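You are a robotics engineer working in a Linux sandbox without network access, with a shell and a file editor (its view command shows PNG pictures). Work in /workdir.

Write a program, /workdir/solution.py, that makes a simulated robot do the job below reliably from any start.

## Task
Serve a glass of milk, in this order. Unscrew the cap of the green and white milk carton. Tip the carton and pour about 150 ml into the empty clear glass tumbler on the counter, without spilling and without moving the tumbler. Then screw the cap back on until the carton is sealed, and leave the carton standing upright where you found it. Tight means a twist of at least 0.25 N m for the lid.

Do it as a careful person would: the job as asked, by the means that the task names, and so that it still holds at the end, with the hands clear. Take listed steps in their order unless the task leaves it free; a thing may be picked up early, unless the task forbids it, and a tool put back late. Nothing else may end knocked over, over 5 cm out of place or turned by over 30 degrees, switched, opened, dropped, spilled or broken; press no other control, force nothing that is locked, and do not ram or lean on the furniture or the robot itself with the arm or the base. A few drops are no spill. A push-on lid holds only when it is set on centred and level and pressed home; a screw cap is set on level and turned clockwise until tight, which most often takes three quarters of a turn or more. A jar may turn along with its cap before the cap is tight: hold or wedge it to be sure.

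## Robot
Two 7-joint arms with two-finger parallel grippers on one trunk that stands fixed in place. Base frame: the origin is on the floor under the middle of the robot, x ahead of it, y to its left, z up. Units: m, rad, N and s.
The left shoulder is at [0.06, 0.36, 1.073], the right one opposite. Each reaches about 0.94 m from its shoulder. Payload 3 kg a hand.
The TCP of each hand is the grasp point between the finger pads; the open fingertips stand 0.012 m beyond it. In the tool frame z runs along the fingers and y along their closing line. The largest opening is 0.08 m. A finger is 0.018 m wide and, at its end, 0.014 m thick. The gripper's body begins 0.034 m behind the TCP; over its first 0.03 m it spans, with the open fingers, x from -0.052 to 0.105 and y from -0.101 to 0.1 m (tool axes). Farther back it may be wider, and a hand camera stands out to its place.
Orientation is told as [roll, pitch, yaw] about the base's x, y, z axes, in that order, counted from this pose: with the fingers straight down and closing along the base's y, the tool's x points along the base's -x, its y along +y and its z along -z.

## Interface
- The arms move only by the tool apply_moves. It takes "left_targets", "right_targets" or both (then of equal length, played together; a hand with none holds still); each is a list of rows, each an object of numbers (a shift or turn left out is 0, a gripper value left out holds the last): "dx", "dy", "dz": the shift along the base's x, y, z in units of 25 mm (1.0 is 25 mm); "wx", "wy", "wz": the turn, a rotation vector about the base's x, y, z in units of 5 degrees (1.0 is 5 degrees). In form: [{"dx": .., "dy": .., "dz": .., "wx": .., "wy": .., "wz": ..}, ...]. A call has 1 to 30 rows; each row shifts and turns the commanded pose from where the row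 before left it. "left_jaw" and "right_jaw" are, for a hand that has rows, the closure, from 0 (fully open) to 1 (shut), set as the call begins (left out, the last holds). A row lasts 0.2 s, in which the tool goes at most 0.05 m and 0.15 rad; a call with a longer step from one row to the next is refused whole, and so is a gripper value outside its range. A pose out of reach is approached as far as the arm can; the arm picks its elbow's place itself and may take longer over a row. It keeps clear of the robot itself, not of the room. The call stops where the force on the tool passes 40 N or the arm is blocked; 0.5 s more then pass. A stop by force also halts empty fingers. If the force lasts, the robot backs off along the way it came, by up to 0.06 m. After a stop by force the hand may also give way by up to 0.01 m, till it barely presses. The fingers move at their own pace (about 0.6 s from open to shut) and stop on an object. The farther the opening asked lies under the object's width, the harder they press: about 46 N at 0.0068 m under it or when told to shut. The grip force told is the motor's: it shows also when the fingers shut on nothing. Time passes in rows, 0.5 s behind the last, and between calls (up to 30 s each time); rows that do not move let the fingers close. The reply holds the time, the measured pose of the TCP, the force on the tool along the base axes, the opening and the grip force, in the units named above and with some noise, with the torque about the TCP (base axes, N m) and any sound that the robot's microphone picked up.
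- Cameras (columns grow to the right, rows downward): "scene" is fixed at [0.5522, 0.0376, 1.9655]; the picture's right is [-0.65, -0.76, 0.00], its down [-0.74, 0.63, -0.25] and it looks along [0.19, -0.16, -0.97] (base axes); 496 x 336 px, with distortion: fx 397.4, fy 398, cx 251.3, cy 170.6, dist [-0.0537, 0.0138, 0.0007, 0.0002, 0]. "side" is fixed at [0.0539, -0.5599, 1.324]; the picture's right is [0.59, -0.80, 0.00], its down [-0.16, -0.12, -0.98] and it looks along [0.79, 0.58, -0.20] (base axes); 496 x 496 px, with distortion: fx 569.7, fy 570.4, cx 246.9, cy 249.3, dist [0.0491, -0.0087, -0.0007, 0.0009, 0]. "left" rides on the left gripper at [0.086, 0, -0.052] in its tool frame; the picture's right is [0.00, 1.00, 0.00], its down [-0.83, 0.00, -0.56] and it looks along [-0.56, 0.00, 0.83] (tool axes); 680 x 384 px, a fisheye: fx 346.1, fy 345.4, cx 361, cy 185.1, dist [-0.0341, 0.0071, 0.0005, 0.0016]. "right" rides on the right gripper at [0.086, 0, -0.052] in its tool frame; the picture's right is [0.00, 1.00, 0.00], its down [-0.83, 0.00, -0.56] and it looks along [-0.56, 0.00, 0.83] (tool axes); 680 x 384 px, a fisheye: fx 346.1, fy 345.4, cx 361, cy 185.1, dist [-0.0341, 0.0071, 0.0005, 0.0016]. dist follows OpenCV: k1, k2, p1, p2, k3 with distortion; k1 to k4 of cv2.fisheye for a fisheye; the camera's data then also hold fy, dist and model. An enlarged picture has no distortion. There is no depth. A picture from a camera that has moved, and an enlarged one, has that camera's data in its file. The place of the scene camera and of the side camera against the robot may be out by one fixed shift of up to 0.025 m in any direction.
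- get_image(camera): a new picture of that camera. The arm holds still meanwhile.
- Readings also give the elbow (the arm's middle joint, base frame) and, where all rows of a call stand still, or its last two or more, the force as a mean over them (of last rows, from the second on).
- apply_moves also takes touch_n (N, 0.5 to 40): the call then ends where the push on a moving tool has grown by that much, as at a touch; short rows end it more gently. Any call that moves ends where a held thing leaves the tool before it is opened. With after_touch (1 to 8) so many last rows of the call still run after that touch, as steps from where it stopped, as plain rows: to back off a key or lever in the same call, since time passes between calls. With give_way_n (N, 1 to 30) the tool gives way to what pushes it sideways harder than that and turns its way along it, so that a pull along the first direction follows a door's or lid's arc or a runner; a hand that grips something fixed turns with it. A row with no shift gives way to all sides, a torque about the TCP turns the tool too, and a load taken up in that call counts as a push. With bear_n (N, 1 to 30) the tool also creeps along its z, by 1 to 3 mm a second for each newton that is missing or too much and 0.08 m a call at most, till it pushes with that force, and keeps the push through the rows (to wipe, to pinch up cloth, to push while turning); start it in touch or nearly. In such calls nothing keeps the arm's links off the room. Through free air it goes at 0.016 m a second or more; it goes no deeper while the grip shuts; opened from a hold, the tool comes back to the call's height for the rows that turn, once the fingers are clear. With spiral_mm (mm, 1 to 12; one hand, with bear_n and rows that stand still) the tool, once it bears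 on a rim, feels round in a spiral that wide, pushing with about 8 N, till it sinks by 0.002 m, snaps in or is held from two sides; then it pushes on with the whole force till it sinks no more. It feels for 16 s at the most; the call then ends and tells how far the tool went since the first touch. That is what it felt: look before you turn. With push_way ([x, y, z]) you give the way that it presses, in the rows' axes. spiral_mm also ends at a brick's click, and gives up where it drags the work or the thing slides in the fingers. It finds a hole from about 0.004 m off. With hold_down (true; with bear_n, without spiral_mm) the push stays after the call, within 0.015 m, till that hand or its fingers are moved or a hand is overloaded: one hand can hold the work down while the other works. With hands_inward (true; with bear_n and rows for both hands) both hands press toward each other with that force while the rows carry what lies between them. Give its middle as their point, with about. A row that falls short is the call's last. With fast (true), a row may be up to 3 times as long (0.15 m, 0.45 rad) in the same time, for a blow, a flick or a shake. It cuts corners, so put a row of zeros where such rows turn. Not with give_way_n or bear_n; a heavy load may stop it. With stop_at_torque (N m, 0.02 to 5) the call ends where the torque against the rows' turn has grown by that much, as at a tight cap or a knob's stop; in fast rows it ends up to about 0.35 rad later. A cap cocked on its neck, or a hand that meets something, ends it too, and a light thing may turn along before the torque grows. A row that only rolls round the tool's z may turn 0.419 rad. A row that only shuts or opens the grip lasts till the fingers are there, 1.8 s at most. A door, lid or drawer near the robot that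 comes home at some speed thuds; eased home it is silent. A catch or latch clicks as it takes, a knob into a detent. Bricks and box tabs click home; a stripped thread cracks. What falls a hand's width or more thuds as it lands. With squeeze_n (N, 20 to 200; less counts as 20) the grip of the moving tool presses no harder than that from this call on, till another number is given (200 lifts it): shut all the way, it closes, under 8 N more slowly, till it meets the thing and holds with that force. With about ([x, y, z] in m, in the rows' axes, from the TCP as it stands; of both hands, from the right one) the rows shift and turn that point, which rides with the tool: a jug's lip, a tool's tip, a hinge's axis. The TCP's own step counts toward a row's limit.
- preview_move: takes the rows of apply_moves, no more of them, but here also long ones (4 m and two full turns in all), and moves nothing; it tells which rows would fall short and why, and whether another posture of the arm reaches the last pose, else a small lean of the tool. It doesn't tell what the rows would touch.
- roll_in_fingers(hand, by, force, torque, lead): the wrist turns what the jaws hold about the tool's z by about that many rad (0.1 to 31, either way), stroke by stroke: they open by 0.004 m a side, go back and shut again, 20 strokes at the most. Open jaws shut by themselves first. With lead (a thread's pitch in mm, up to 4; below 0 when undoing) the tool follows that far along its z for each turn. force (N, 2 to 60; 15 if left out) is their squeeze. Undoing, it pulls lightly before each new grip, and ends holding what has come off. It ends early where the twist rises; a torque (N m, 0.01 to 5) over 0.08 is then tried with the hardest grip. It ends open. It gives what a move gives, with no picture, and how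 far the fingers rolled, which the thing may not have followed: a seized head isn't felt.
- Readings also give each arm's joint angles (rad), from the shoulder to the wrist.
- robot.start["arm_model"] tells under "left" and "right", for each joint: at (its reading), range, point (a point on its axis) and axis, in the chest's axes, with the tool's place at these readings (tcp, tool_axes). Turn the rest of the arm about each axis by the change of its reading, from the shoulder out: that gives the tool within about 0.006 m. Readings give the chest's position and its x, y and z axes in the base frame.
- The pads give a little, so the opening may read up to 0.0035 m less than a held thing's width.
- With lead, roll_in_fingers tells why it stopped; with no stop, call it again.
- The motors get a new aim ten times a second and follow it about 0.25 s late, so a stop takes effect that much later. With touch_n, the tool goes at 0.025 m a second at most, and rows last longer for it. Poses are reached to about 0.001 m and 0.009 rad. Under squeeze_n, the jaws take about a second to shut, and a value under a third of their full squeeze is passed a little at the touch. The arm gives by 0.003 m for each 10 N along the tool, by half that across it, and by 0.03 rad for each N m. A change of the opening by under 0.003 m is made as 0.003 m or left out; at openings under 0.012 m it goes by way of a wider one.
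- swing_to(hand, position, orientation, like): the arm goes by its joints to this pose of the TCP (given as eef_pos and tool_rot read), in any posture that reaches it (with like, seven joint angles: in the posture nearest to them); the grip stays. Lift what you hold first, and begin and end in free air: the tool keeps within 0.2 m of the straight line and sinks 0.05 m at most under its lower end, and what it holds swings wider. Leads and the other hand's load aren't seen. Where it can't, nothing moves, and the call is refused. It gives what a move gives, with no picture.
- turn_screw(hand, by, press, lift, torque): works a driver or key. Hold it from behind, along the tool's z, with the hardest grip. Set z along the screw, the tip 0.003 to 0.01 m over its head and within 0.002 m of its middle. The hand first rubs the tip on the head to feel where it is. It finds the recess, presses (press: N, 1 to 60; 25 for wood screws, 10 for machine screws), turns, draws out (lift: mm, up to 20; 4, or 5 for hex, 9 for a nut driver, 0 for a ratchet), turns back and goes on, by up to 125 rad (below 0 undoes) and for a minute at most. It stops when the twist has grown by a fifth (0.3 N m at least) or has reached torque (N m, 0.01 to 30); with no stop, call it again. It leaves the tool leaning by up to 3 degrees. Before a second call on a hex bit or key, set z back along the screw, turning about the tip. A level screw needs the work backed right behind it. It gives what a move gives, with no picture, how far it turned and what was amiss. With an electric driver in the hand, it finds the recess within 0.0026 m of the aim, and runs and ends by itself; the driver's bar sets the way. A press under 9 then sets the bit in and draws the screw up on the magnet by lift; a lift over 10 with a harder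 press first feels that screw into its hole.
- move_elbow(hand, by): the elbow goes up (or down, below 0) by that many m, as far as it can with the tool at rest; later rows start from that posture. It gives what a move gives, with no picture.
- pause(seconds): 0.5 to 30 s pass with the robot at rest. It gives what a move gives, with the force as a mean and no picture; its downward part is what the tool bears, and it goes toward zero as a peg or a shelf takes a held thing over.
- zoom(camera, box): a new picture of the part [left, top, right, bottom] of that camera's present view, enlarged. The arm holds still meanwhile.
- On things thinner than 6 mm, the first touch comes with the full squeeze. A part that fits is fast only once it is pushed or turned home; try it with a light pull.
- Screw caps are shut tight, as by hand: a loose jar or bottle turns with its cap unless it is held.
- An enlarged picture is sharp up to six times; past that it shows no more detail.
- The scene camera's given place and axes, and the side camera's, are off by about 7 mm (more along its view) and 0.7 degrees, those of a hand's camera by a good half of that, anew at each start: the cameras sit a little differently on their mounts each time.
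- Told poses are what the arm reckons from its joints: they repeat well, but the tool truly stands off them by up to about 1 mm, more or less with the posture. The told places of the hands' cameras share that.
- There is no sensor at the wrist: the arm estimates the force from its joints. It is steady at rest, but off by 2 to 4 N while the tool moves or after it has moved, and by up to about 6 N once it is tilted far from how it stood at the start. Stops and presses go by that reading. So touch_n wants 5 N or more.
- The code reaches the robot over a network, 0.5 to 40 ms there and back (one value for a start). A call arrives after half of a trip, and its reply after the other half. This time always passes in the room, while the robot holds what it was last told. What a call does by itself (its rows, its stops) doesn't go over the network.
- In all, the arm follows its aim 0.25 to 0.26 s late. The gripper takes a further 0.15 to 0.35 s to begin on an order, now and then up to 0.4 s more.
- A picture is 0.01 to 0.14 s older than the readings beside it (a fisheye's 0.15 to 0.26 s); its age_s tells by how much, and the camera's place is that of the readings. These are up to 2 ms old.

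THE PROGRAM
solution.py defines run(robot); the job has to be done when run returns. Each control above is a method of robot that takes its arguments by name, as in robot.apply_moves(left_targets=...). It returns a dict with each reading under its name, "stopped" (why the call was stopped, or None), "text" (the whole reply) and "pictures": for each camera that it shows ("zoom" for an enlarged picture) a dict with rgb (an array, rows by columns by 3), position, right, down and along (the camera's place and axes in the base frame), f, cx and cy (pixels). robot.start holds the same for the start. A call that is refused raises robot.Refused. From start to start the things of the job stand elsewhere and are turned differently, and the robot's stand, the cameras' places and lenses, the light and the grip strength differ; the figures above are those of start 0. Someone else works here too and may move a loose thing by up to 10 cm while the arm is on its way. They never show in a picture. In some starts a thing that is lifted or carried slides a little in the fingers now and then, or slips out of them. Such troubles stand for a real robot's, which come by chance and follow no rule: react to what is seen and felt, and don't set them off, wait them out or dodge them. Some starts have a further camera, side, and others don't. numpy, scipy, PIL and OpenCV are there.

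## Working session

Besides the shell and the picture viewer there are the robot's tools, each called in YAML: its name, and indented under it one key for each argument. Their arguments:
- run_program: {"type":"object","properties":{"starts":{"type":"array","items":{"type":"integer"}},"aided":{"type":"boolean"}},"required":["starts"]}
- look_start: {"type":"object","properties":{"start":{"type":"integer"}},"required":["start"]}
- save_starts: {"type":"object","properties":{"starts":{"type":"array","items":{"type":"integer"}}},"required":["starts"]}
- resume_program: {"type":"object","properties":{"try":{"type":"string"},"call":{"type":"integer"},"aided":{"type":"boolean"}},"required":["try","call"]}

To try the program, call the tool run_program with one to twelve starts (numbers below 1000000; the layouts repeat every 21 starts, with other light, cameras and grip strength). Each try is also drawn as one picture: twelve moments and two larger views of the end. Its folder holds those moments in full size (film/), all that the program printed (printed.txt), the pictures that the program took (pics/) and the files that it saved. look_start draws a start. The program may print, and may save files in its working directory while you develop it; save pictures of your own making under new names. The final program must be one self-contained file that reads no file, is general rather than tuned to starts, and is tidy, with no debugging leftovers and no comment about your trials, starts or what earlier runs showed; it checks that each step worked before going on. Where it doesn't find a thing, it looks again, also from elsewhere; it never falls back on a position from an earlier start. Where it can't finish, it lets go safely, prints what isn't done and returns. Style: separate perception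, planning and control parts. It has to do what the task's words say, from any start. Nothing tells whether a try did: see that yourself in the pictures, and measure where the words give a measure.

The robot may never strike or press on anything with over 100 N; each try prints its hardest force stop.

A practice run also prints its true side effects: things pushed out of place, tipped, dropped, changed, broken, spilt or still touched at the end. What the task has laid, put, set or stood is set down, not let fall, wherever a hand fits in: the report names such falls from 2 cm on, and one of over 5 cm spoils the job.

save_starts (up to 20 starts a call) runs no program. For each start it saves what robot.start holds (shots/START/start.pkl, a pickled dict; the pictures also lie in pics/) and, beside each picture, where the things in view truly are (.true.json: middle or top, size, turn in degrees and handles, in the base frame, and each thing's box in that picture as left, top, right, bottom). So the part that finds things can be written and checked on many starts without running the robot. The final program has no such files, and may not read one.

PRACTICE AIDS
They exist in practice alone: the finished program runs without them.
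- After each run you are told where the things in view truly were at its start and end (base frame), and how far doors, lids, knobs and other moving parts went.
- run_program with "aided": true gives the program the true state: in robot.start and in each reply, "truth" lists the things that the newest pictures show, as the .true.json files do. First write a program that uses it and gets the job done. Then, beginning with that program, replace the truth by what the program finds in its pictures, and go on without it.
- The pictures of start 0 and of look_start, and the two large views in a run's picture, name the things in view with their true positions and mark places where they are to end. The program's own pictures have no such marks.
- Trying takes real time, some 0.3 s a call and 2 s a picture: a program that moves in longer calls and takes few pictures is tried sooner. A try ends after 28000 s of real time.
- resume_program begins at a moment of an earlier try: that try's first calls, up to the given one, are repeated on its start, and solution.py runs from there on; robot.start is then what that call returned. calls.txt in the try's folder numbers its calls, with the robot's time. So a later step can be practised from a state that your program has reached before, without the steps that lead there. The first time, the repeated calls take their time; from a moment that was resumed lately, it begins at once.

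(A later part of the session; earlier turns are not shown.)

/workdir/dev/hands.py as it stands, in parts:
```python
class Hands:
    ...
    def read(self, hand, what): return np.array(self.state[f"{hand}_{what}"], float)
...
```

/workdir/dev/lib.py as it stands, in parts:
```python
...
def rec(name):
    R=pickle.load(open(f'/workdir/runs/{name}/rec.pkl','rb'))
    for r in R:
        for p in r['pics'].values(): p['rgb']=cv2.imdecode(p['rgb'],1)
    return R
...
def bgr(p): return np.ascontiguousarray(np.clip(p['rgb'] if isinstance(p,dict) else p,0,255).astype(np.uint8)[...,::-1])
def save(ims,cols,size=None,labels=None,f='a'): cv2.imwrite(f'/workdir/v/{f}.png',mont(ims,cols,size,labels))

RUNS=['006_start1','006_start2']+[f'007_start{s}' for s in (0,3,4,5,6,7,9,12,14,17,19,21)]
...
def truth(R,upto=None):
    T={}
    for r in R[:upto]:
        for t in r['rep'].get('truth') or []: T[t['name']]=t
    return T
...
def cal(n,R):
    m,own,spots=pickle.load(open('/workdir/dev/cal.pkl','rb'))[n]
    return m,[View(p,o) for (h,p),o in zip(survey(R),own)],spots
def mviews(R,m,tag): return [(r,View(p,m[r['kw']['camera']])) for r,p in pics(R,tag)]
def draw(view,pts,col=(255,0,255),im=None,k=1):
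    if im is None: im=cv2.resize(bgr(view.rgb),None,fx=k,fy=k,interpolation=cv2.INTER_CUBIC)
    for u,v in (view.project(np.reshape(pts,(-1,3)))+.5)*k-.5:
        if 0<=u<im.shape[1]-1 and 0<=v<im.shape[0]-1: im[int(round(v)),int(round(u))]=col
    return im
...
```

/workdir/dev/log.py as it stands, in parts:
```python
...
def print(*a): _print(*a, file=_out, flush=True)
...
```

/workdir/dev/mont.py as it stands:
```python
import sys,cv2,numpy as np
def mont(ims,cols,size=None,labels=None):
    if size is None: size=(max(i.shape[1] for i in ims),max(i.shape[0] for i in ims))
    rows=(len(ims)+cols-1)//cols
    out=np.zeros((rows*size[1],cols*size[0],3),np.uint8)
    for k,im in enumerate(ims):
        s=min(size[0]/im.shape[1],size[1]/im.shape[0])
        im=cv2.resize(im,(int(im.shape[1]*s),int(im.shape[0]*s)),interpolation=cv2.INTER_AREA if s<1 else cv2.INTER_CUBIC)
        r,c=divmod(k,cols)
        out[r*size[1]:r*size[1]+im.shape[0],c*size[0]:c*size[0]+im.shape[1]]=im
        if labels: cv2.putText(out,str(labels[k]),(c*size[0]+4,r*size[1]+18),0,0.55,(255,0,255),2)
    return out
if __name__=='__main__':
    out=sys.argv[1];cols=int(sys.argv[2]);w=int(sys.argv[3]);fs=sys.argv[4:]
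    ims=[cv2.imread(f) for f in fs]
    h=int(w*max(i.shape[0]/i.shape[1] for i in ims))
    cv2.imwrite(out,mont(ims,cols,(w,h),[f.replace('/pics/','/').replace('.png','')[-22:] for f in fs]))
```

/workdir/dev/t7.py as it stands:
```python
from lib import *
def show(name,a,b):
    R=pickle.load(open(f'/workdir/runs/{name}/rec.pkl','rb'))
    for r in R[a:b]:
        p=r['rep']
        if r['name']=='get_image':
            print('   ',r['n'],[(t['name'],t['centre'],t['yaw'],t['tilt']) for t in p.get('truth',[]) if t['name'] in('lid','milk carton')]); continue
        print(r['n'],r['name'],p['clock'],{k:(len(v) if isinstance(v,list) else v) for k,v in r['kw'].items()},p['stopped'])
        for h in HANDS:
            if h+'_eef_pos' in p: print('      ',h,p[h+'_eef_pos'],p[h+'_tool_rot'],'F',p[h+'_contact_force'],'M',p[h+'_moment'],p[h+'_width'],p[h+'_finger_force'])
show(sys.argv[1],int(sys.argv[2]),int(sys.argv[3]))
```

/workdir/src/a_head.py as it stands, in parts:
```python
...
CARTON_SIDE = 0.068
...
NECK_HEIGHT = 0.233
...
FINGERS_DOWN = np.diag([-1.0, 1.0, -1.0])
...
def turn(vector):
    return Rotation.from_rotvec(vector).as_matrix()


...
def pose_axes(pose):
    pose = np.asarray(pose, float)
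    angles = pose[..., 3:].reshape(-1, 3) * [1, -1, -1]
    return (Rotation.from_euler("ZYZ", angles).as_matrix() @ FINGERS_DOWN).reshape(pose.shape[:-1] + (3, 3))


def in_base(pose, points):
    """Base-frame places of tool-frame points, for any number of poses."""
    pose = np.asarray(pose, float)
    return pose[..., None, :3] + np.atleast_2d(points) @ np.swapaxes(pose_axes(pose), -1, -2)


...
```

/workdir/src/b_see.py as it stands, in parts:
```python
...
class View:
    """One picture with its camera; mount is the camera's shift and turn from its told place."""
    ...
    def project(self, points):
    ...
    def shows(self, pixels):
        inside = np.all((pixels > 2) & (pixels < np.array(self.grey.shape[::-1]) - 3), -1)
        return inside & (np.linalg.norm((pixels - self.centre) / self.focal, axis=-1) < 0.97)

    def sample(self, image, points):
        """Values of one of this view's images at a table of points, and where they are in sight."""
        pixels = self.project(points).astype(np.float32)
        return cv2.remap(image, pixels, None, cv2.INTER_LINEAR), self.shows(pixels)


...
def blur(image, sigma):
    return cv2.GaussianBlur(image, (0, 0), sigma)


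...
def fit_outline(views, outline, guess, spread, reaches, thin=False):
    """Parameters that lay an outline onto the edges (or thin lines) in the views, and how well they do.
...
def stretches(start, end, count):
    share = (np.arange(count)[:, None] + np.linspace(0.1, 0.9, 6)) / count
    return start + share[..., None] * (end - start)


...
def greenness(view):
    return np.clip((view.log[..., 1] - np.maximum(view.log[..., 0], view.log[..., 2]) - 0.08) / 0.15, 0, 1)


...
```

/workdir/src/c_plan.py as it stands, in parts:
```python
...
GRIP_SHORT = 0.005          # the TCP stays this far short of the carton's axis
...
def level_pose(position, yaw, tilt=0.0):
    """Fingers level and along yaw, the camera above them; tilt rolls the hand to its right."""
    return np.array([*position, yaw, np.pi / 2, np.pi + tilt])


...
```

```bash
cd /workdir && cat >> src/b_see.py <<'E'


def slid(points, slide):
    """Points after a shift and a turn about the origin of their frame."""
    return points @ turn(slide[3:]).T + slide[:3]


class GripWatch:
    """Follows how the carton slides in the fingers, by the edges of the face that the holder's camera sees.

    A slide is a shift and a turn about the TCP, in the tool frame, from how the carton was taken.
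    """

    def __init__(self, view, grasp, neck):
        self.first, self.grasp = view, grasp
        self.foot = neck - [NECK_HEIGHT, 0, CARTON_SIDE / 2]
        self.edges = np.concatenate([stretches(*self._on_face(np.array([0.172, 0.208]), y), 6) for y in (-0.033, 0.033)])
        origin, _ = self._fit(view, np.zeros(6), (1e-6, 0.002, 0.002, 0.01, 0.01, 0.01), (0.004, 0.002, 0.001))
        self.edges = slid(self.edges, origin)
        self.edges = np.concatenate([self.edges, self._print_border(view, origin)])
        self.edges = slid(self.edges, self._fit(view, np.zeros(6), (0.001,) * 3 + (0.01,) * 3, (0.001, 0.0005))[0])
        self.slide = np.zeros(6)

    def _on_face(self, height, aside):
        return self.foot + np.stack(np.broadcast_arrays(height, aside, 0.0), -1)

    def _print_border(self, view, origin):
        """Stretches along the lower border of the green band or flap."""
        face = slid(self._on_face(np.arange(0.165, 0.218, 0.00025)[:, None], np.arange(-0.0295, 0.03, 0.001)), origin)
        points = face @ pose_axes(self.grasp).T + self.grasp[:3]
        green, seen = view.sample(greenness(view), points)
        solid = ndimage.binary_opening(seen & (green > 0.5), np.ones((14, 3)))
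        rows, columns = solid.argmax(0), np.arange(face.shape[1])
        paper = view.sample(view.grey, points)[0]
        sound = solid.any(0) & seen[rows - 6, columns] & (paper[rows - 6, columns] > np.median(paper[solid]))
        return face[rows, columns].reshape(-1, 6, 3)[sound.reshape(-1, 6).all(1)]

    def _fit(self, view, guess, spread, reaches):
        def outline(slide, _):
            return slid(self.edges, slide) @ pose_axes(self.grasp).T + self.grasp[:3], np.ones(len(self.edges), bool)
        return fit_outline([view], outline, guess, spread, reaches)

    def update(self, picture):
        """Measures the slide in a new picture, and returns how well the edges fit."""
        view = View({**self.first.picture, "rgb": picture["rgb"]}, self.first.mount)
        fits = [self._fit(view, self.slide - [sunk, 0, 0, 0, 0, 0], (0.005, 0.0003, 0.005, 0.003, 0.1, 0.003), reaches)
                for sunk, reaches in ((0, (0.001, 0.001, 0.0005)), (0.002, (0.004, 0.003, 0.002, 0.001, 0.0005)),
                                      (0.008, (0.004, 0.003, 0.002, 0.001, 0.0005)))]
        self.slide, quality = max(fits, key=lambda fit: fit[1])
        return quality
E
cd dev; cat > t15.py <<'E'
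from lib import *
def toolpose(R,n,h):
    for r in R[:n][::-1]:
        if h+'_eef_pos' in r['rep']: return np.array(r['rep'][h+'_eef_pos']),Rotation.from_euler('xyz',r['rep'][h+'_tool_rot']).as_matrix()@FINGERS_DOWN
ims=[];L=[]
for n in RUNS:
    R=rec(n); m,views,spots=cal(n,R); H=mviews(R,m,'held')
    if not H: continue
    r,v=H[0]; h=r['kw']['camera']; p,ax=toolpose(R,r['n'],h)
    grasp=level_pose(p,np.arctan2(ax[1,2],ax[0,2])); neck=np.array([NECK_HEIGHT-(p[2]-.9),0,GRIP_SHORT]); t=time.time()
    W=GripWatch(v,grasp,neck); print(n,len(W.edges),f'{time.time()-t:.2f}')
    for r,v in H:
        t=time.time(); q=W.update(v.picture); p,ax=toolpose(R,r['n'],h); T=truth(R,r['n']+1)
        c=(np.array(T['milk carton']['centre'])-p)@ax; l=(np.array(T['lid']['centre'])-p)@ax
        ec=slid(neck-[NECK_HEIGHT-.116,0,0],W.slide); el=slid(neck-[.002,0,0],W.slide)
        print(f"   {r['n']} q={q:.2f} slide",np.round(np.r_[W.slide[:3]*1000,np.degrees(W.slide[3:])],1),'true tilt',T['milk carton']['tilt'],'err c',np.round((ec-c)*1000,1),'lid',np.round((el-l)*1000,1),f'{time.time()-t:.2f}')
    ims.append(draw(W.first,in_base(grasp,slid(W.edges,W.slide).reshape(-1,3)),im=bgr(v.rgb))); L.append(n)
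save(ims,3,(600,340),L)
E
python3 t15.py
```

```text
006_start1 22 0.02
   29 q=0.72 slide [-0.  0. -0. -0. -0. -0.] true tilt 0 err c [-1.   0.4  0.4] lid [-0.   1.1  0.4] 0.04
   31 q=0.72 slide [-0.  0. -0. -0. -0. -0.] true tilt 1 err c [-0.7  0.3  0.1] lid [ 0.3  1.4 -0.2] 0.04
   33 q=0.71 slide [-0.  0. -0. -0. -0.  0.] true tilt 1 err c [-0.1  0.6  0.4] lid [-0.1  1.2  0.3] 0.04
   35 q=0.70 slide [ 0.   0.   0.1 -0.   0.1  0. ] true tilt 1 err c [-0.4  0.2  0.1] lid [0.6 2.2 0.4] 0.04
   37 q=0.70 slide [-0.1  0.  -0.1 -0.  -0.1  0. ] true tilt 1 err c [-0.3  1.  -0. ] lid [0.7 2.  0.5] 0.04
   181 q=0.49 slide [-2.2  0.   0.6 -0.1 -0.9  0.1] true tilt 1 err c [-0.2  0.8  1.3] lid [-0.2  0.7 -0. ] 0.04
006_start2 22 0.02
   29 q=0.80 slide [ 0.1  0.   0.2  0.   0.2 -0. ] true tilt 0 err c [ 0.1  0.3 -0.7] lid [ 0.1  0.2 -1.1] 0.04
   31 q=0.81 slide [ 0.1  0.   0.2  0.   0.2 -0. ] true tilt 0 err c [-0.6 -0.5 -0.1] lid [-0.6 -0.4 -0.4] 0.04
   33 q=0.79 slide [ 0.1  0.   0.1  0.   0.1 -0. ] true tilt 0 err c [-0.1  0.  -1. ] lid [-0.1 -0.  -1.3] 0.04
   35 q=0.79 slide [-0.   0.   0.1  0.   0.1 -0. ] true tilt 0 err c [-0.3  0.3 -0.3] lid [-0.3  0.3 -0.5] 0.04
   37 q=0.79 slide [-0.1 -0.   0.1  0.   0.  -0. ] true tilt 0 err c [-1.   0.3 -0.8] lid [ 0.   0.3 -0.8] 0.04
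   153 q=0.80 slide [-1.4  0.  -0.1  0.   0.8  0. ] true tilt 1 err c [-0.9  0.2 -0.7] lid [-0.9  0.1 -0.7] 0.04
007_start0 20 0.01
   29 q=0.80 slide [ 0.  0.  0. -0.  0. -0.] true tilt 0 err c [-1.   1.6  0.7] lid [0.  2.  0.5] 0.02
   31 q=0.81 slide [ 0.   0.   0.1  0.   0.1 -0. ] true tilt 1 err c [-0.5  1.4  0.8] lid [0.5 2.5 0.1] 0.02
   33 q=0.82 slide [-0.   0.   0.1  0.   0.  -0. ] true tilt 1 err c [-0.1  1.1  0.1] lid [-0.1  2.6  0. ] 0.02
   35 q=0.81 slide [-0.1  0.  -0.1 -0.  -0.1 -0. ] true tilt 1 err c [-0.3  1.   0.2] lid [-0.3  1.6  0.1] 0.02
   37 q=0.81 slide [-0.1  0.  -0.  -0.  -0.  -0. ] true tilt 1 err c [-1.   0.7 -0.1] lid [ 0.   1.8 -0.4] 0.02
   97 q=0.84 slide [-0.6  0.3  0.7  0.  -3.9  0.1] true tilt 4 err c [0.9 1.5 1.4] lid [  -5.2 -176.9  185.8] 0.02
007_start3 20 0.02
   29 q=0.73 slide [-0.2  0.  -0.1 -0.  -0.2  0. ] true tilt 0 err c [-1.2 -0.1 -0.4] lid [-0.2  0.1  0.3] 0.04
   31 q=0.73 slide [-0.2  0.  -0.2 -0.  -0.2  0. ] true tilt 0 err c [-0.3 -0.4 -0.5] lid [-0.3  0.5  0.5] 0.03
   33 q=0.73 slide [-0.1 -0.  -0.1 -0.  -0.1  0. ] true tilt 0 err c [-0.9 -0.1  0.9] lid [ 0.1 -0.   1. ] 0.02
   35 q=0.70 slide [-0.2 -0.  -0.1  0.  -0.2  0. ] true tilt 0 err c [-0.4 -0.2 -0.1] lid [-0.4  0.7  0.9] 0.02
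   37 q=0.69 slide [-0.3 -0.  -0.2  0.  -0.2  0. ] true tilt 0 err c [-0.3 -0.5 -0.1] lid [-0.3  0.3  1. ] 0.02
   95 q=0.73 slide [-0.3  0.1  0.1 -0.  -0.5  0.1] true tilt 0 err c [-0.8  0.2 -0.1] lid [0.2 0.4 1. ] 0.02
007_start4 22 0.01
   29 q=0.83 slide [-0. -0. -0.  0. -0.  0.] true tilt 0 err c [-0.   0.3  0.7] lid [-0.   0.3  0.7] 0.02
   31 q=0.83 slide [-0. -0. -0.  0. -0.  0.] true tilt 0 err c [-0.4  0.5  1.2] lid [0.6 0.5 0.3] 0.02
   33 q=0.83 slide [-0. -0. -0.  0. -0.  0.] true tilt 0 err c [-0.2  0.4  0.5] lid [-0.2  0.   0.7] 0.03
   35 q=0.79 slide [-0.2 -0.  -0.1  0.  -0.2  0. ] true tilt 0 err c [-0.4 -0.1 -0.5] lid [-0.4  0.8  0.2] 0.02
   37 q=0.80 slide [-0.3 -0.  -0.1  0.  -0.2  0. ] true tilt 1 err c [-1.2  0.5  0.3] lid [-0.2  0.2  0.2] 0.02
   93 q=0.83 slide [-0.3 -0.1  0.2  0.1 -0.4  0. ] true tilt 1 err c [-0.2  0.8  0.6] lid [-0.2  0.1  0.5] 0.03
007_start5 12 0.02
   29 q=0.79 slide [-2.   0.   0.1 -0.   0.1 -0. ] true tilt 0 err c [-3.  -0.3  0.2] lid [-2.   0.5 -0.1] 0.02
   31 q=0.80 slide [-4.   0.   0.2 -0.   0.2 -0. ] true tilt 0 err c [-4.6  0.2  0.2] lid [-4.6  0.9 -0.1] 0.02
   33 q=0.78 slide [-4.   0.1  0.3 -0.   0.4 -0. ] true tilt 0 err c [-4.6  0.2  0.3] lid [-3.6  1.1 -0.2] 0.02
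   35 q=0.78 slide [-12.    0.1   0.1  -0.    0.2  -0. ] true tilt 0 err c [-12.5  -0.    0.1] lid [-12.5   0.2  -1.2] 0.02
   37 q=0.79 slide [-14.    0.1   0.2  -0.   -1.5  -0. ] true tilt 2 err c [-11.4  -0.2  -0.3] lid [-11.4   0.   -1.4] 0.02
   97 q=0.79 slide [-16.    0.1  -0.1  -0.   -5.8  -0. ] true tilt 7 err c [-11.5   0.2  -0.3] lid [-12.1  15.7  -4.9] 0.02
007_start6 20 0.02
   29 q=0.77 slide [-0.1  0.  -0.1 -0.  -0.1  0. ] true tilt 0 err c [-0.1 -0.1 -0.4] lid [-0.1 -0.4 -0.6] 0.02
   31 q=0.77 slide [-0.1  0.  -0.1 -0.  -0.1  0. ] true tilt 1 err c [-0.1 -0.3 -0.4] lid [-0.1 -0.5 -0.5] 0.02
   33 q=0.80 slide [-0.3  0.  -0.2 -0.  -0.2  0. ] true tilt 0 err c [-0.5 -0.3 -0.4] lid [-0.5 -0.3  0.1] 0.02
   35 q=0.75 slide [-0.3 -0.  -0.1 -0.  -0.2  0. ] true tilt 0 err c [-0.7 -0.5 -0.7] lid [ 0.3 -0.4 -0.3] 0.02
   37 q=0.78 slide [-0.3 -0.  -0.1 -0.  -0.2  0. ] true tilt 0 err c [-0.4 -0.7 -0.7] lid [-0.4 -0.7 -0.3] 0.03
   95 q=0.81 slide [-1.  -0.  -0.1  0.   0.4 -0. ] true tilt 1 err c [-0.5 -0.4 -0.5] lid [-0.5 -0.9 -0.6] 0.03
007_start7 21 0.01
   29 q=0.82 slide [-0. -0.  0.  0.  0.  0.] true tilt 0 err c [ 0.  -0.1 -0.9] lid [ 0.  -0.4 -1.6] 0.03
   31 q=0.82 slide [ 0. -0.  0.  0.  0.  0.] true tilt 1 err c [-0.5  0.4 -0.4] lid [ 0.5  0.  -1.6] 0.04
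   33 q=0.83 slide [-0.  -0.  -0.1  0.  -0.1  0. ] true tilt 1 err c [-0.4  0.4 -1.5] lid [-0.4 -0.3 -1.6] 0.04
   35 q=0.76 slide [-0.1  0.  -0.1  0.  -0.1  0. ] true tilt 1 err c [-0.9 -0.1 -0.8] lid [ 0.1 -0.5 -1.8] 0.04
   37 q=0.79 slide [-0.1  0.  -0.1  0.  -0.1  0. ] true tilt 0 err c [-0.4  0.  -1.4] lid [-0.4 -0.  -2. ] 0.04
   93 q=0.80 slide [-0.3 -0.2 -0.1  0.1  0.7 -0.1] true tilt 0 err c [ 0.1 -0.5 -1.7] lid [ 0.1 -0.3 -1.7] 0.03
007_start9 18 0.02
   29 q=0.82 slide [ 0.3  0.   0.5 -0.   0.5  0. ] true tilt 0 err c [ 0.3 -0.1  0.8] lid [0.3 0.4 0. ] 0.03
   31 q=0.83 slide [ 0.3 -0.   0.5 -0.   0.5  0. ] true tilt 1 err c [ 0.3 -0.2  0.8] lid [ 0.2  0.8 -0.4] 0.02
   33 q=0.50 slide [ 1.2  0.2  6.7 -0.   4.3  0.1] true tilt 3 err c [21.6 -2.6  0.9] lid [22.3  2.8 -4.1] 0.02
   35 q=0.24 slide [-1.3  0.2  7.4 -0.   5.2  0.1] true tilt 4 err c [20.6 -0.2 -0.4] lid [20.3 -0.3 -1.6] 0.03
   37 q=0.31 slide [-10.6   0.3   3.1  -0.    5.    0.1] true tilt 5 err c [10.5  0.3 -4.7] lid [11.  -0.1 -5.3] 0.03
   97 q=0.28 slide [-8.6  0.4  4.5 -0.   6.2  0.2] true tilt 90 err c [  88.2 -169.2 -138.5] lid [236.6  36.1 -81.2] 0.03
007_start12 19 0.02
   29 q=0.78 slide [-0.4 -0.  -0.3 -0.  -0.4 -0. ] true tilt 0 err c [-0.4 -0.3 -0.5] lid [-0.4  0.1  0.1] 0.03
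   31 q=0.78 slide [-0.5 -0.1 -0.4 -0.  -0.6 -0. ] true tilt 1 err c [-1.  -0.2 -0.9] lid [-1.   0.4  0.8] 0.03
   33 q=0.77 slide [-0.6 -0.1 -0.4 -0.  -0.6 -0. ] true tilt 0 err c [-0.9  0.3 -0.2] lid [-0.9  0.1  0.3] 0.04
   35 q=0.76 slide [-0.6 -0.1 -0.4 -0.  -0.7 -0.1] true tilt 0 err c [-0.6 -0.4 -0.5] lid [-0.6 -0.6  0.7] 0.04
   37 q=0.76 slide [-0.6 -0.1 -0.4 -0.  -0.7 -0.1] true tilt 0 err c [-1.5 -0.5  0.3] lid [-0.5 -0.1  0.9] 0.03
   95 q=0.78 slide [-0.9  0.  -0.3 -0.1 -1.  -0. ] true tilt 0 err c [-1.2  0.1 -0.4] lid [-1.2 -0.6  1.1] 0.03
007_start14 22 0.01
   29 q=0.76 slide [-0.1  0.  -0.1  0.  -0.1 -0. ] true tilt 0 err c [-0.1  0.  -0.3] lid [-0.1  0.3 -0.6] 0.03
   31 q=0.76 slide [-0.1  0.  -0.1  0.  -0.1 -0. ] true tilt 0 err c [-0.7 -0.5 -0.5] lid [-0.7 -0.3 -0.6] 0.02
   33 q=0.72 slide [-0.2 -0.  -0.2 -0.  -0.2 -0. ] true tilt 1 err c [-0.7 -0.4 -0.2] lid [ 0.3 -0.6 -0.2] 0.02
   35 q=0.68 slide [-0.2 -0.   0.  -0.  -0.1 -0. ] true tilt 1 err c [ 0.1 -0.4  0.3] lid [ 0.1 -0.8  0.1] 0.03
   37 q=0.68 slide [-0.2 -0.1 -0.1 -0.  -0.2 -0. ] true tilt 1 err c [-0.3 -0.8  0. ] lid [ 0.7 -0.7 -0.2] 0.03
   97 q=0.41 slide [-4.2  0.1  3.7 -0.   1.   0. ] true tilt 1 err c [-3.7 -0.5  3.7] lid [67.2 37.4 33.9] 0.02
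007_start17 12 0.02
   29 q=0.73 slide [-2.   0.  -0.1 -0.  -0.1 -0. ] true tilt 0 err c [-2.   0.1  0.1] lid [-2.   0.1  0.2] 0.03
   31 q=0.79 slide [-10.    0.    0.3  -0.    0.4  -0. ] true tilt 0 err c [-10.4  -0.2   0.7] lid [-9.4 -0.  -0.1] 0.02
   33 q=0.77 slide [-10.    0.1   0.3  -0.    0.4  -0. ] true tilt 0 err c [-9.7  0.4  0.8] lid [-9.7  0.4  0. ] 0.02
   35 q=0.71 slide [-10.    0.    0.2  -0.   -2.2  -0. ] true tilt 2 err c [-9.7 -0.2 -0.4] lid [-9.7  0.3 -0.1] 0.03
   37 q=0.71 slide [-10.    0.    0.1  -0.   -2.3  -0. ] true tilt 2 err c [-10.2   0.3   0.2] lid [-9.3 -0.1 -0.3] 0.04
   95 q=0.81 slide [-10.    0.    0.1  -0.   -1.   -0.1] true tilt 1 err c [-8.6  0.8  0.2] lid [-8.6 -0.   0.2] 0.02
007_start19 16 0.01
   29 q=0.52 slide [-9.7 -0.   4.4  0.  -0.3  0. ] true tilt 0 err c [-10.7  -0.7   3.6] lid [-9.7 -0.1  3.2] 0.03
   31 q=0.53 slide [-14.1   0.    5.7   0.   -0.9   0. ] true tilt 0 err c [-15.7  -0.1   4.3] lid [-14.7  -0.1   6.1] 0.03
   33 q=0.51 slide [-13.6   0.    6.    0.   -0.5   0. ] true tilt 0 err c [-14.4   0.    5.4] lid [-13.5   0.7   5.8] 0.03
   35 q=0.51 slide [-13.4   0.    6.1   0.   -0.4   0. ] true tilt 0 err c [-13.9  -0.1   4.6] lid [-12.9  -0.    5.4] 0.03
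   37 q=0.51 slide [-13.5   0.    6.1   0.   -0.4   0. ] true tilt 0 err c [-14.3  -0.4   5.6] lid [-13.3  -0.4   6.3] 0.03
   93 q=0.54 slide [-15.1   0.    5.9   0.   -1.8   0.1] true tilt 1 err c [-14.4   0.    5.4] lid [-13.4   0.1   5.4] 0.03
007_start21 20 0.02
   29 q=0.80 slide [ 0.  0.  0.  0.  0. -0.] true tilt 0 err c [ 0.   0.2 -0.3] lid [ 0.   0.2 -0.4] 0.04
   31 q=0.80 slide [-0.  0.  0.  0.  0. -0.] true tilt 0 err c [-0.6  0.3 -0. ] lid [0.4 0.3 0.1] 0.04
   33 q=0.80 slide [-0.1  0.   0.   0.  -0.  -0. ] true tilt 0 err c [-0.8  0.8 -0.6] lid [ 0.2  0.7 -0.5] 0.04
   35 q=0.81 slide [-0.1  0.  -0.1 -0.  -0.1 -0. ] true tilt 0 err c [-0.5  0.3 -0.1] lid [ 0.5  0.3 -0. ] 0.04
   37 q=0.82 slide [-0.   0.1 -0.1 -0.  -0.  -0. ] true tilt 0 err c [-0.4 -0.2 -0.2] lid [ 0.6 -0.2 -0.1] 0.03
   93 q=0.80 slide [-0.3  0.   0.3 -0.  -0.1 -0. ] true tilt 0 err c [ 0.1  0.7 -0.2] lid [0.1 0.6 0.1] 0.03
numpy/_core/fromnumeric.py:3860: RuntimeWarning: Mean of empty slice.
  return _methods._mean(a, axis=axis, dtype=dtype,
numpy/_core/_methods.py:144: RuntimeWarning: invalid value encountered in divide
  ret = ret.dtype.type(ret / rcount)
```

View /workdir/v/a.png

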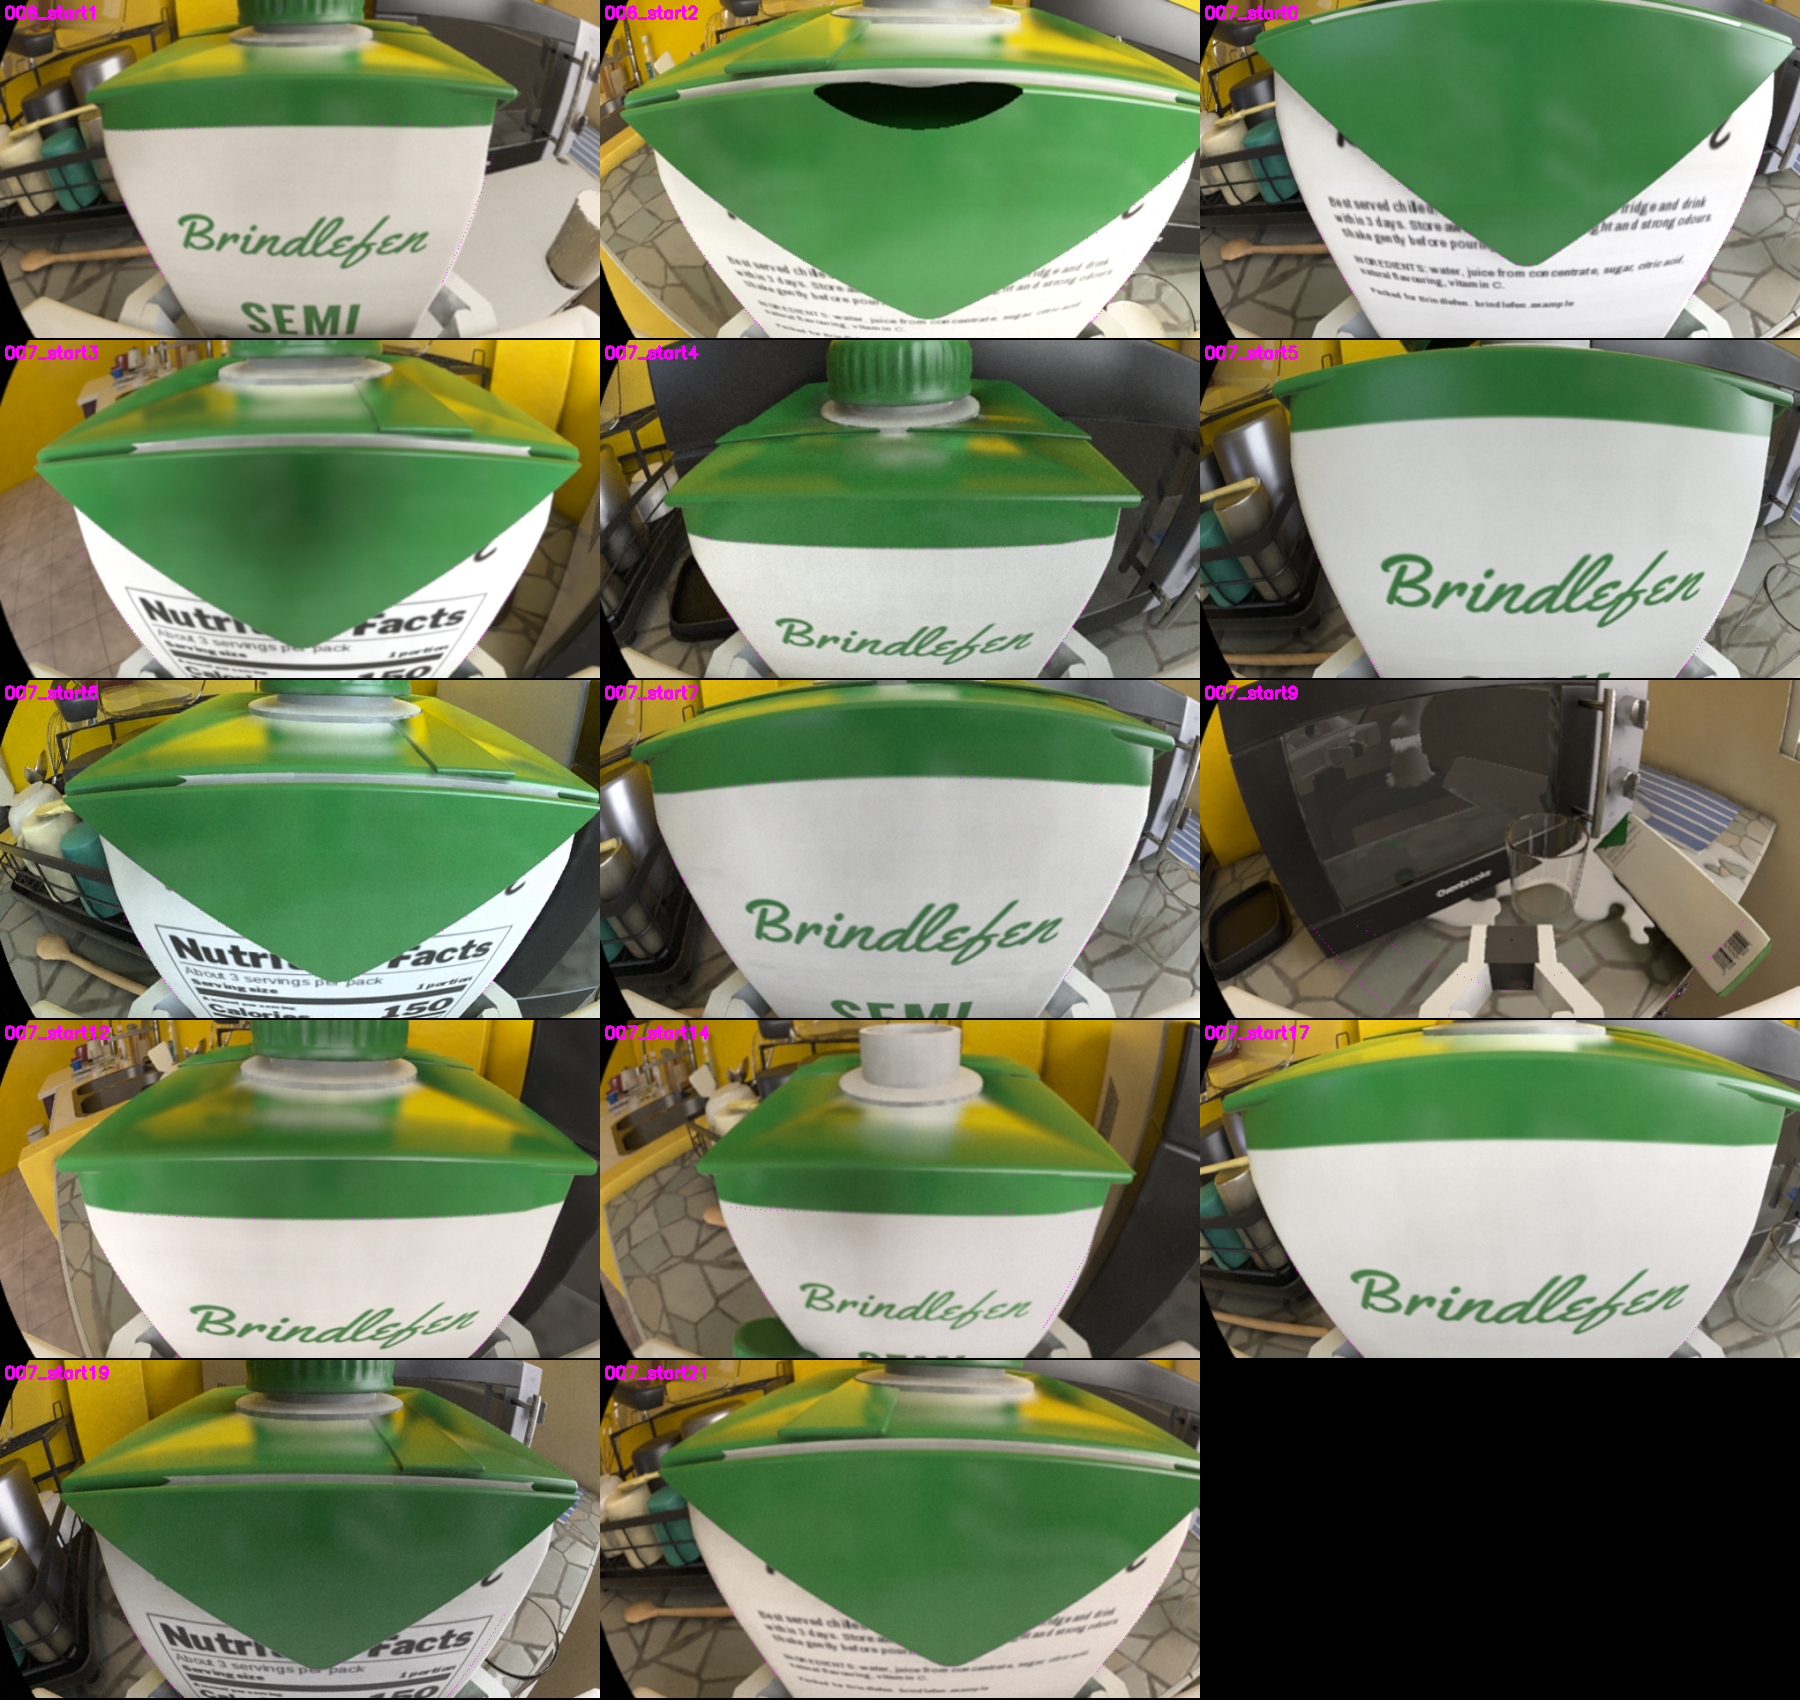

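```bash
cd /workdir && python3 - <<'E'
s=open('src/b_see.py').read()
s=s[:s.index('def slid(')]
s+='''def slid(points, slide):
    """Tool-frame points of the carton after a slide: up, forward and a turn about the closing line."""
    up, forward, angle = np.moveaxis(np.asarray(slide, float), -1, 0)[..., None]
    x, y, z = np.atleast_2d(points).T
    cos, sin = np.cos(angle), np.sin(angle)
    return np.stack(np.broadcast_arrays(x * cos + z * sin + up, y, z * cos - x * sin + forward), -1)


class GripWatch:
    """Follows how the carton slides in the fingers, by the print on the face that the holder's camera sees."""

    BLURS = (8.0, 3.0, 1.2)

    def __init__(self, view, grasp, neck):
        self.first, self.grasp, self.slide = view, grasp, np.zeros(3)
        share = np.random.default_rng(0).random((30000, 3))
        face = neck - [NECK_HEIGHT - 0.16, 0.031, CARTON_SIDE / 2] + share * [0.058, 0.062, 0]
        places = in_base(grasp, face)[None]
        sound = view.shows(view.project(places))[0] & (np.linalg.norm(places[0] - view.position, axis=1) > 0.026)
        self.marks = []
        for sigma in self.BLURS:
            values = view.sample(self._ink(view, sigma), places)[0][0]
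            keep = np.flatnonzero(sound & (np.abs(values) > np.median(np.abs(values[sound]))))[:int(6000 / sigma)]
            self.marks.append((face[keep], values[keep]))

    @staticmethod
    def _ink(view, sigma):
        return np.tanh(3 * (blur(view.log[..., 0], sigma) - blur(view.log[..., 0], 3 * sigma)))

    def _likeness(self, ink, marks, slides):
        points, values = marks
        now, seen = self.first.sample(ink, slid(points, np.atleast_2d(slides)) @ pose_axes(self.grasp).T + self.grasp[:3])
        now = now * seen
        return now @ values / np.sqrt(np.sum(now ** 2, 1) * (values @ values) + 1e-9)

    def update(self, picture):
        """Measures the slide in a new picture, and returns how well the print matches (0 to 1)."""
        inks = [self._ink(View(picture), sigma) for sigma in self.BLURS]
        scale = np.array([0.001, 0.001, 0.015])
        steps = np.array(list(itertools.product(np.arange(-12, 3, 1.5), (-2, 0, 2), np.arange(-6, 7, 1.5))))
        tried = self.slide + steps * scale
        fits = []
        for slide in (self.slide, tried[np.argmax(self._likeness(inks[0], self.marks[0], tried))]):
            for ink, marks, sigma in zip(inks, self.marks, self.BLURS):
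                simplex = slide / scale + np.vstack([np.zeros(3), np.eye(3)]) * sigma / 8
                fit = optimize.minimize(lambda p: -self._likeness(ink, marks, p * scale)[0], simplex[0], method="Nelder-Mead",
                                        options=dict(initial_simplex=simplex, xatol=0.03, fatol=1e-3))
                slide = fit.x * scale
            fits.append((slide, -fit.fun))
        self.slide, likeness = max(fits, key=lambda fit: fit[1])
        return likeness
'''
open('src/b_see.py','w').write(s)
E
cd dev; cat > t15.py <<'E'
from lib import *
def toolpose(R,n,h):
    for r in R[:n][::-1]:
        if h+'_eef_pos' in r['rep']: return np.array(r['rep'][h+'_eef_pos']),Rotation.from_euler('xyz',r['rep'][h+'_tool_rot']).as_matrix()@FINGERS_DOWN
if __name__=='__main__':
  for n in RUNS:
    R=rec(n); m,views,spots=cal(n,R); H=mviews(R,m,'held')
    r,v=H[0]; h=r['kw']['camera']; p,ax=toolpose(R,r['n'],h)
    grasp=level_pose(p,np.arctan2(ax[1,2],ax[0,2])); neck=np.array([NECK_HEIGHT-(p[2]-.9),0,GRIP_SHORT]); t=time.time()
    W=GripWatch(v,grasp,neck); o=f'{n:12s}'
    for i,(r,v) in enumerate(H):
        t=time.time(); q=W.update(v.picture); p,ax=toolpose(R,r['n'],h); T=truth(R,r['n']+1)
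        c=(np.array(T['milk carton']['centre'])-p)@ax
        ec=slid(neck-[NECK_HEIGHT-.116,0,0],W.slide)[0]
        if i in (2,4,5): o+=f" | q={q:.2f} {np.round(np.r_[W.slide[:2]*1000,np.degrees(W.slide[2])],1)} T{T['milk carton']['tilt']} e{np.round((ec-c)*1000,1)[::2]}"
    print(o,f'{time.time()-t:.2f}')
E
python3 t15.py
```

```text
006_start1   | q=0.94 [-0.  0.  0.] T1 e[-0.1  0.5] | q=0.91 [-0.1 -0.  -0.1] T1 e[-0.3 -0. ] | q=0.71 [-2.6  0.  -1.3] T1 e[-0.7  0.5] 0.29
006_start2   | q=0.85 [0.1 0.1 0.1] T0 e[-0.1 -1.1] | q=0.83 [0.  0.1 0.1] T0 e[-0.9 -0.8] | q=0.75 [-1.   0.3  0.9] T1 e[-0.4 -0.2] 0.28
007_start0   | q=0.98 [-0.  0.  0.] T1 e[-0.1  0.1] | q=0.98 [ 0. -0.  0.] T1 e[-0.9 -0.1] | q=0.64 [-1.5  1.4 -3.5] T4 e[0.  2.3] 0.26
007_start3   | q=1.00 [-0.  0.  0.] T0 e[-0.8  1. ] | q=0.98 [-0.  0.  0.] T0 e[-0.   0.3] | q=0.94 [-0.2  0.2 -0.3] T0 e[-0.7  0.1] 0.30
007_start4   | q=0.98 [-0.  -0.1 -0.1] T0 e[-0.3  0.5] | q=0.95 [0.  0.1 0.1] T1 e[-0.9  0.7] | q=0.95 [-0.5  0.1 -0.6] T1 e[-0.3  0.3] 0.24
007_start5   | q=0.84 [-0.2 -0.4 -0.4] T0 e[-0.8 -0.8] | q=0.70 [-2.3  0.4 -1.1] T2 e[0.3 0. ] | q=0.69 [-4.4 -0.4 -5.6] T7 e[ 0.  -0.5] 0.34
007_start6   | q=0.95 [-0.  0.  0.] T0 e[-0.2 -0.1] | q=0.94 [-0.1  0.1  0. ] T0 e[-0.2 -0.5] | q=0.90 [-0.4  0.1  0.6] T1 e[ 0.1 -0.1] 0.23
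007_start7   | q=0.91 [-0.  -0.  -0.1] T1 e[-0.4 -1.4] | q=0.93 [-0.1 -0.  -0. ] T0 e[-0.4 -1.3] | q=0.71 [-0.1 -0.1  0.6] T0 e[ 0.3 -1.7] 0.25
007_start9   | q=0.16 [-1.   7.5  4. ] T3 e[19.4  1.6] | q=0.27 [-22.1  10.    5.9] T5 e[-1.   2.6] | q=0.07 [-40.8   6.6  -8.8] T90 e[  54.9 -142.8] 0.28
007_start12  | q=0.99 [-0.  0. -0.] T0 e[-0.3  0.6] | q=0.99 [-0.  0. -0.] T0 e[-0.8  1.2] | q=0.94 [ 0.   0.1 -0.1] T0 e[-0.2  0.7] 0.16
007_start14  | q=0.97 [-0.2 -0.1 -0.2] T1 e[-0.7 -0.1] | q=0.96 [-0.1 -0.  -0.1] T1 e[-0.2  0.1] | q=0.41 [-3.3  1.3  0.8] T1 e[-2.8  1.1] 0.19
007_start17  | q=0.89 [-0.  -0.1 -0.1] T0 e[0.2 0.1] | q=0.81 [-0.2  0.4 -2. ] T2 e[-0.4  0.5] | q=0.90 [-1.4  0.1 -1.1] T1 e[0.  0.2] 0.19
007_start19  | q=0.89 [0.1 0.1 0.1] T0 e[-0.7 -0.3] | q=0.91 [-0.  0. -0.] T0 e[-0.8 -0.4] | q=0.89 [-1.4 -0.4 -1.3] T1 e[-0.6 -0.7] 0.20
007_start21  | q=0.95 [-0.  0. -0.] T0 e[-0.7 -0.5] | q=0.89 [-0.1  0.1  0. ] T0 e[-0.5 -0. ] | q=0.94 [-0.2  0.2 -0.1] T0 e[ 0.2 -0.3] 0.16
```

```bash
cd /workdir && python3 - <<'E'
s=open('src/b_see.py').read()
s=s.replace("return np.tanh(3 * (blur(view.log[..., 0], sigma) - blur(view.log[..., 0], 3 * sigma)))","""paper = view.rgb.min(2)
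        return blur(paper, sigma) - blur(paper, 3 * sigma)""")
s=s.replace("np.abs(values) > np.median(np.abs(values[sound]))","np.abs(values) > np.percentile(np.abs(values[sound]), 70)")
open('src/b_see.py','w').write(s)
E
cd dev; python3 t15.py; python3 t7.py 007_start14 80 100 | cut -c1-210 | grep -v "^       left"
```

```text
006_start1   | q=0.98 [-0.  0.  0.] T1 e[-0.1  0.5] | q=0.97 [-0.2 -0.2 -0.3] T1 e[-0.5 -0.3] | q=0.76 [-2.4  0.1 -1. ] T1 e[-0.4  0.8] 0.21
006_start2   | q=0.93 [ 0. -0. -0.] T0 e[-0.2 -1.3] | q=0.93 [-0. -0. -0.] T0 e[-0.9 -0.9] | q=0.84 [-0.9  0.2  0.7] T1 e[-0.3 -0.4] 0.27
007_start0   | q=1.00 [-0.  0.  0.] T1 e[-0.1  0.1] | q=0.99 [-0. -0.  0.] T1 e[-0.9 -0. ] | q=0.73 [-1.5  1.4 -3.5] T4 e[0.1 2.3] 0.26
007_start3   | q=1.00 [-0.  0.  0.] T0 e[-0.8  1. ] | q=0.99 [0. 0. 0.] T0 e[0.  0.3] | q=0.96 [-0.2  0.3 -0.3] T0 e[-0.7  0.2] 0.20
007_start4   | q=0.99 [-0. -0. -0.] T0 e[-0.3  0.5] | q=0.98 [0.  0.  0.1] T1 e[-0.9  0.7] | q=0.98 [-0.2  0.3 -0.3] T1 e[-0.   0.8] 0.18
007_start5   | q=0.95 [0. 0. 0.] T0 e[-0.6 -0.1] | q=0.81 [-1.9  1.1 -0.4] T2 e[0.8 1.1] | q=0.81 [-4.5 -0.7 -5.9] T7 e[-0.1 -0.9] 0.24
007_start6   | q=0.99 [ 0. -0.  0.] T0 e[-0.2 -0.1] | q=0.98 [-0.1  0.   0. ] T0 e[-0.2 -0.5] | q=0.95 [-0.4  0.1  0.6] T1 e[ 0.1 -0.1] 0.24
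007_start7   | q=0.97 [0. 0. 0.] T1 e[-0.4 -1.3] | q=0.97 [-0. -0. -0.] T0 e[-0.3 -1.3] | q=0.76 [-0.3 -0.3  0.3] T0 e[ 0.1 -1.9] 0.26
007_start9   | q=0.23 [2.4 8.1 5.5] T3 e[23.   2.9] | q=0.25 [-21.   10.2   6.5] T5 e[0.2 3.1] | q=0.16 [-32.2   8.   10.8] T90 e[  65.3 -133. ] 0.29
007_start12  | q=1.00 [-0.  0. -0.] T0 e[-0.3  0.6] | q=0.99 [-0.  0. -0.] T0 e[-0.8  1.1] | q=0.95 [-0.1  0.1 -0.2] T0 e[-0.3  0.6] 0.19
007_start14  | q=0.99 [-0.  0. -0.] T1 e[-0.5  0.1] | q=0.98 [0.2 0.3 0.3] T1 e[0.1 0.6] | q=0.49 [-3.6  1.5  0.9] T1 e[-3.1  1.4] 0.22
007_start17  | q=0.95 [-0.1 -0.3 -0.3] T0 e[ 0.1 -0.1] | q=0.90 [-0.4  0.  -2.3] T2 e[-0.5  0.1] | q=0.97 [-1.3  0.3 -0.8] T1 e[0.1 0.5] 0.18
007_start19  | q=0.96 [0. 0. 0.] T0 e[-0.8 -0.3] | q=0.97 [-0.  0.  0.] T0 e[-0.8 -0.3] | q=0.93 [-1.4 -0.4 -1.3] T1 e[-0.6 -0.7] 0.25
007_start21  | q=0.99 [-0.  0. -0.] T0 e[-0.7 -0.6] | q=0.96 [-0.   0.2  0.1] T0 e[-0.4  0.1] | q=0.97 [-0.2  0.2 -0.1] T0 e[ 0.2 -0.4] 0.18
    80 [('milk carton', [0.584, 0.062, 1.035], -59.0, 1), ('lid', [0.584, 0.063, 1.163], -51.0, 1)]
81 apply_moves 165.3 {'right_targets': 6, 'bear_n': 5} stopped in row 5 (left hand): the force on the tool passed its limit at 40 N (the readings are from after the stop); the commanded pose is now the measured
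       right [0.584, 0.0625, 1.1599] [0.007, -0.006, -2.274] F [1.4, 0.4, -5.1] M [-0.29, -0.06, -0.02] 0.026 46.6
    82 [('milk carton', [0.584, 0.062, 1.035], -59.0, 0), ('lid', [0.584, 0.063, 1.153], -51.0, 0)]
83 roll_in_fingers 204.3 {'hand': 'right', 'by': 9.0, 'force': 25, 'lead': 3, 'torque': 0.45} the grip shut on nothing
       right [0.5825, 0.0619, 1.1586] [-0.009, 0.012, 1.023] F [0.9, 0.1, -2.9] M [-0.05, 0.1, -0.03] 0.0191 47.0
    84 [('milk carton', [0.584, 0.062, 1.035], -59.0, 1), ('lid', [0.532, 0.077, 1.08], 16.0, 27)]
85 roll_in_fingers 231.3 {'hand': 'right', 'by': 9.0, 'force': 25, 'lead': 3, 'torque': 0.45} the twist at the wrist rose to the torque asked for
       right [0.582, 0.0616, 1.1588] [-0.007, 0.002, 0.201] F [-2.3, -0.1, -1.8] M [-0.03, -0.34, 0.07] 0.031 0.1
    86 [('milk carton', [0.584, 0.062, 1.034], -60.0, 1), ('lid', [0.536, 0.078, 1.078], 16.0, 36)]
87 apply_moves 233.2 {'right_targets': 7} None
       right [0.5815, 0.0616, 1.1987] [-0.007, 0.002, 0.201] F [-0.8, 0.8, -1.7] M [-0.05, -0.18, -0.05] 0.031 0.0
88 apply_moves 234.3 {'right_targets': 1, 'right_jaw': 0.0} None
       right [0.5817, 0.0613, 1.1985] [0.0, 0.003, 0.201] F [0.3, 0.9, -3.1] M [-0.02, -0.05, -0.03] 0.08 0.0
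89 apply_moves 236.3 {'right_targets': 7} None
       right [0.5837, 0.0624, 1.2017] [0.0, -0.002, 0.674] F [0.1, 0.8, -3.1] M [-0.08, -0.01, 0.0] 0.08 0.0
    90 [('milk carton', [0.584, 0.062, 1.034], -60.0, 1), ('lid', [0.536, 0.078, 1.078], 16.0, 36)]
91 apply_moves 237.6 {'right_targets': 4} None
       right [0.5839, 0.0623, 1.2416] [0.0, -0.005, 0.681] F [0.0, 0.2, -2.9] M [-0.02, 0.01, -0.08] 0.08 0.1
92 apply_moves 242.1 {'right_targets': 20} None
       right [0.4195, -0.4197, 1.3208] [0.004, 0.0, 0.304] F [0.5, 1.4, -2.5] M [-0.18, 0.06, 0.0] 0.08 0.0
93 apply_moves 243.2 {'left_targets': 3} None
       right [0.4197, -0.4197, 1.3208] [0.002, 0.0, 0.304] F [0.8, 1.7, -2.6] M [-0.18, 0.03, -0.02] 0.08 0.1
94 apply_moves 244.9 {'left_targets': 6} None
       right [0.4197, -0.4197, 1.3207] [0.002, 0.0, 0.304] F [0.8, 1.5, -2.5] M [-0.17, 0.03, -0.03] 0.08 0.1
95 apply_moves 249.8 {'left_targets': 22} None
       right [0.4197, -0.4196, 1.3208] [0.002, 0.0, 0.304] F [-0.6, 0.8, -2.3] M [-0.06, -0.08, -0.02] 0.08 0.0
96 apply_moves 251.6 {'left_targets': 6} None
       right [0.4196, -0.4198, 1.3207] [0.002, 0.0, 0.304] F [-0.5, 1.5, -1.9] M [-0.17, -0.04, -0.06] 0.08 0.1
    97 [('milk carton', [0.911, 0.066, 1.035], -61.0, 1), ('lid', [0.864, 0.082, 1.079], 16.0, 35)]
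98 apply_moves 253.9 {'left_targets': 9, 'touch_n': 6} stopped in row 9 (left hand): the force on the tool changed by as much as was asked; the commanded pose now lies on the row's line, as far along as the too
       right [0.4197, -0.4197, 1.3207] [0.002, 0.0, 0.304] F [-1.5, 1.1, -2.0] M [-0.08, -0.11, -0.09] 0.08 0.1
99 apply_moves 255.0 {'left_targets': 1, 'left_jaw': 0.0} None
       right [0.4195, -0.4197, 1.3208] [0.002, 0.0, 0.304] F [-1.5, 1.2, -2.1] M [-0.09, -0.11, -0.09] 0.08 0.0
```

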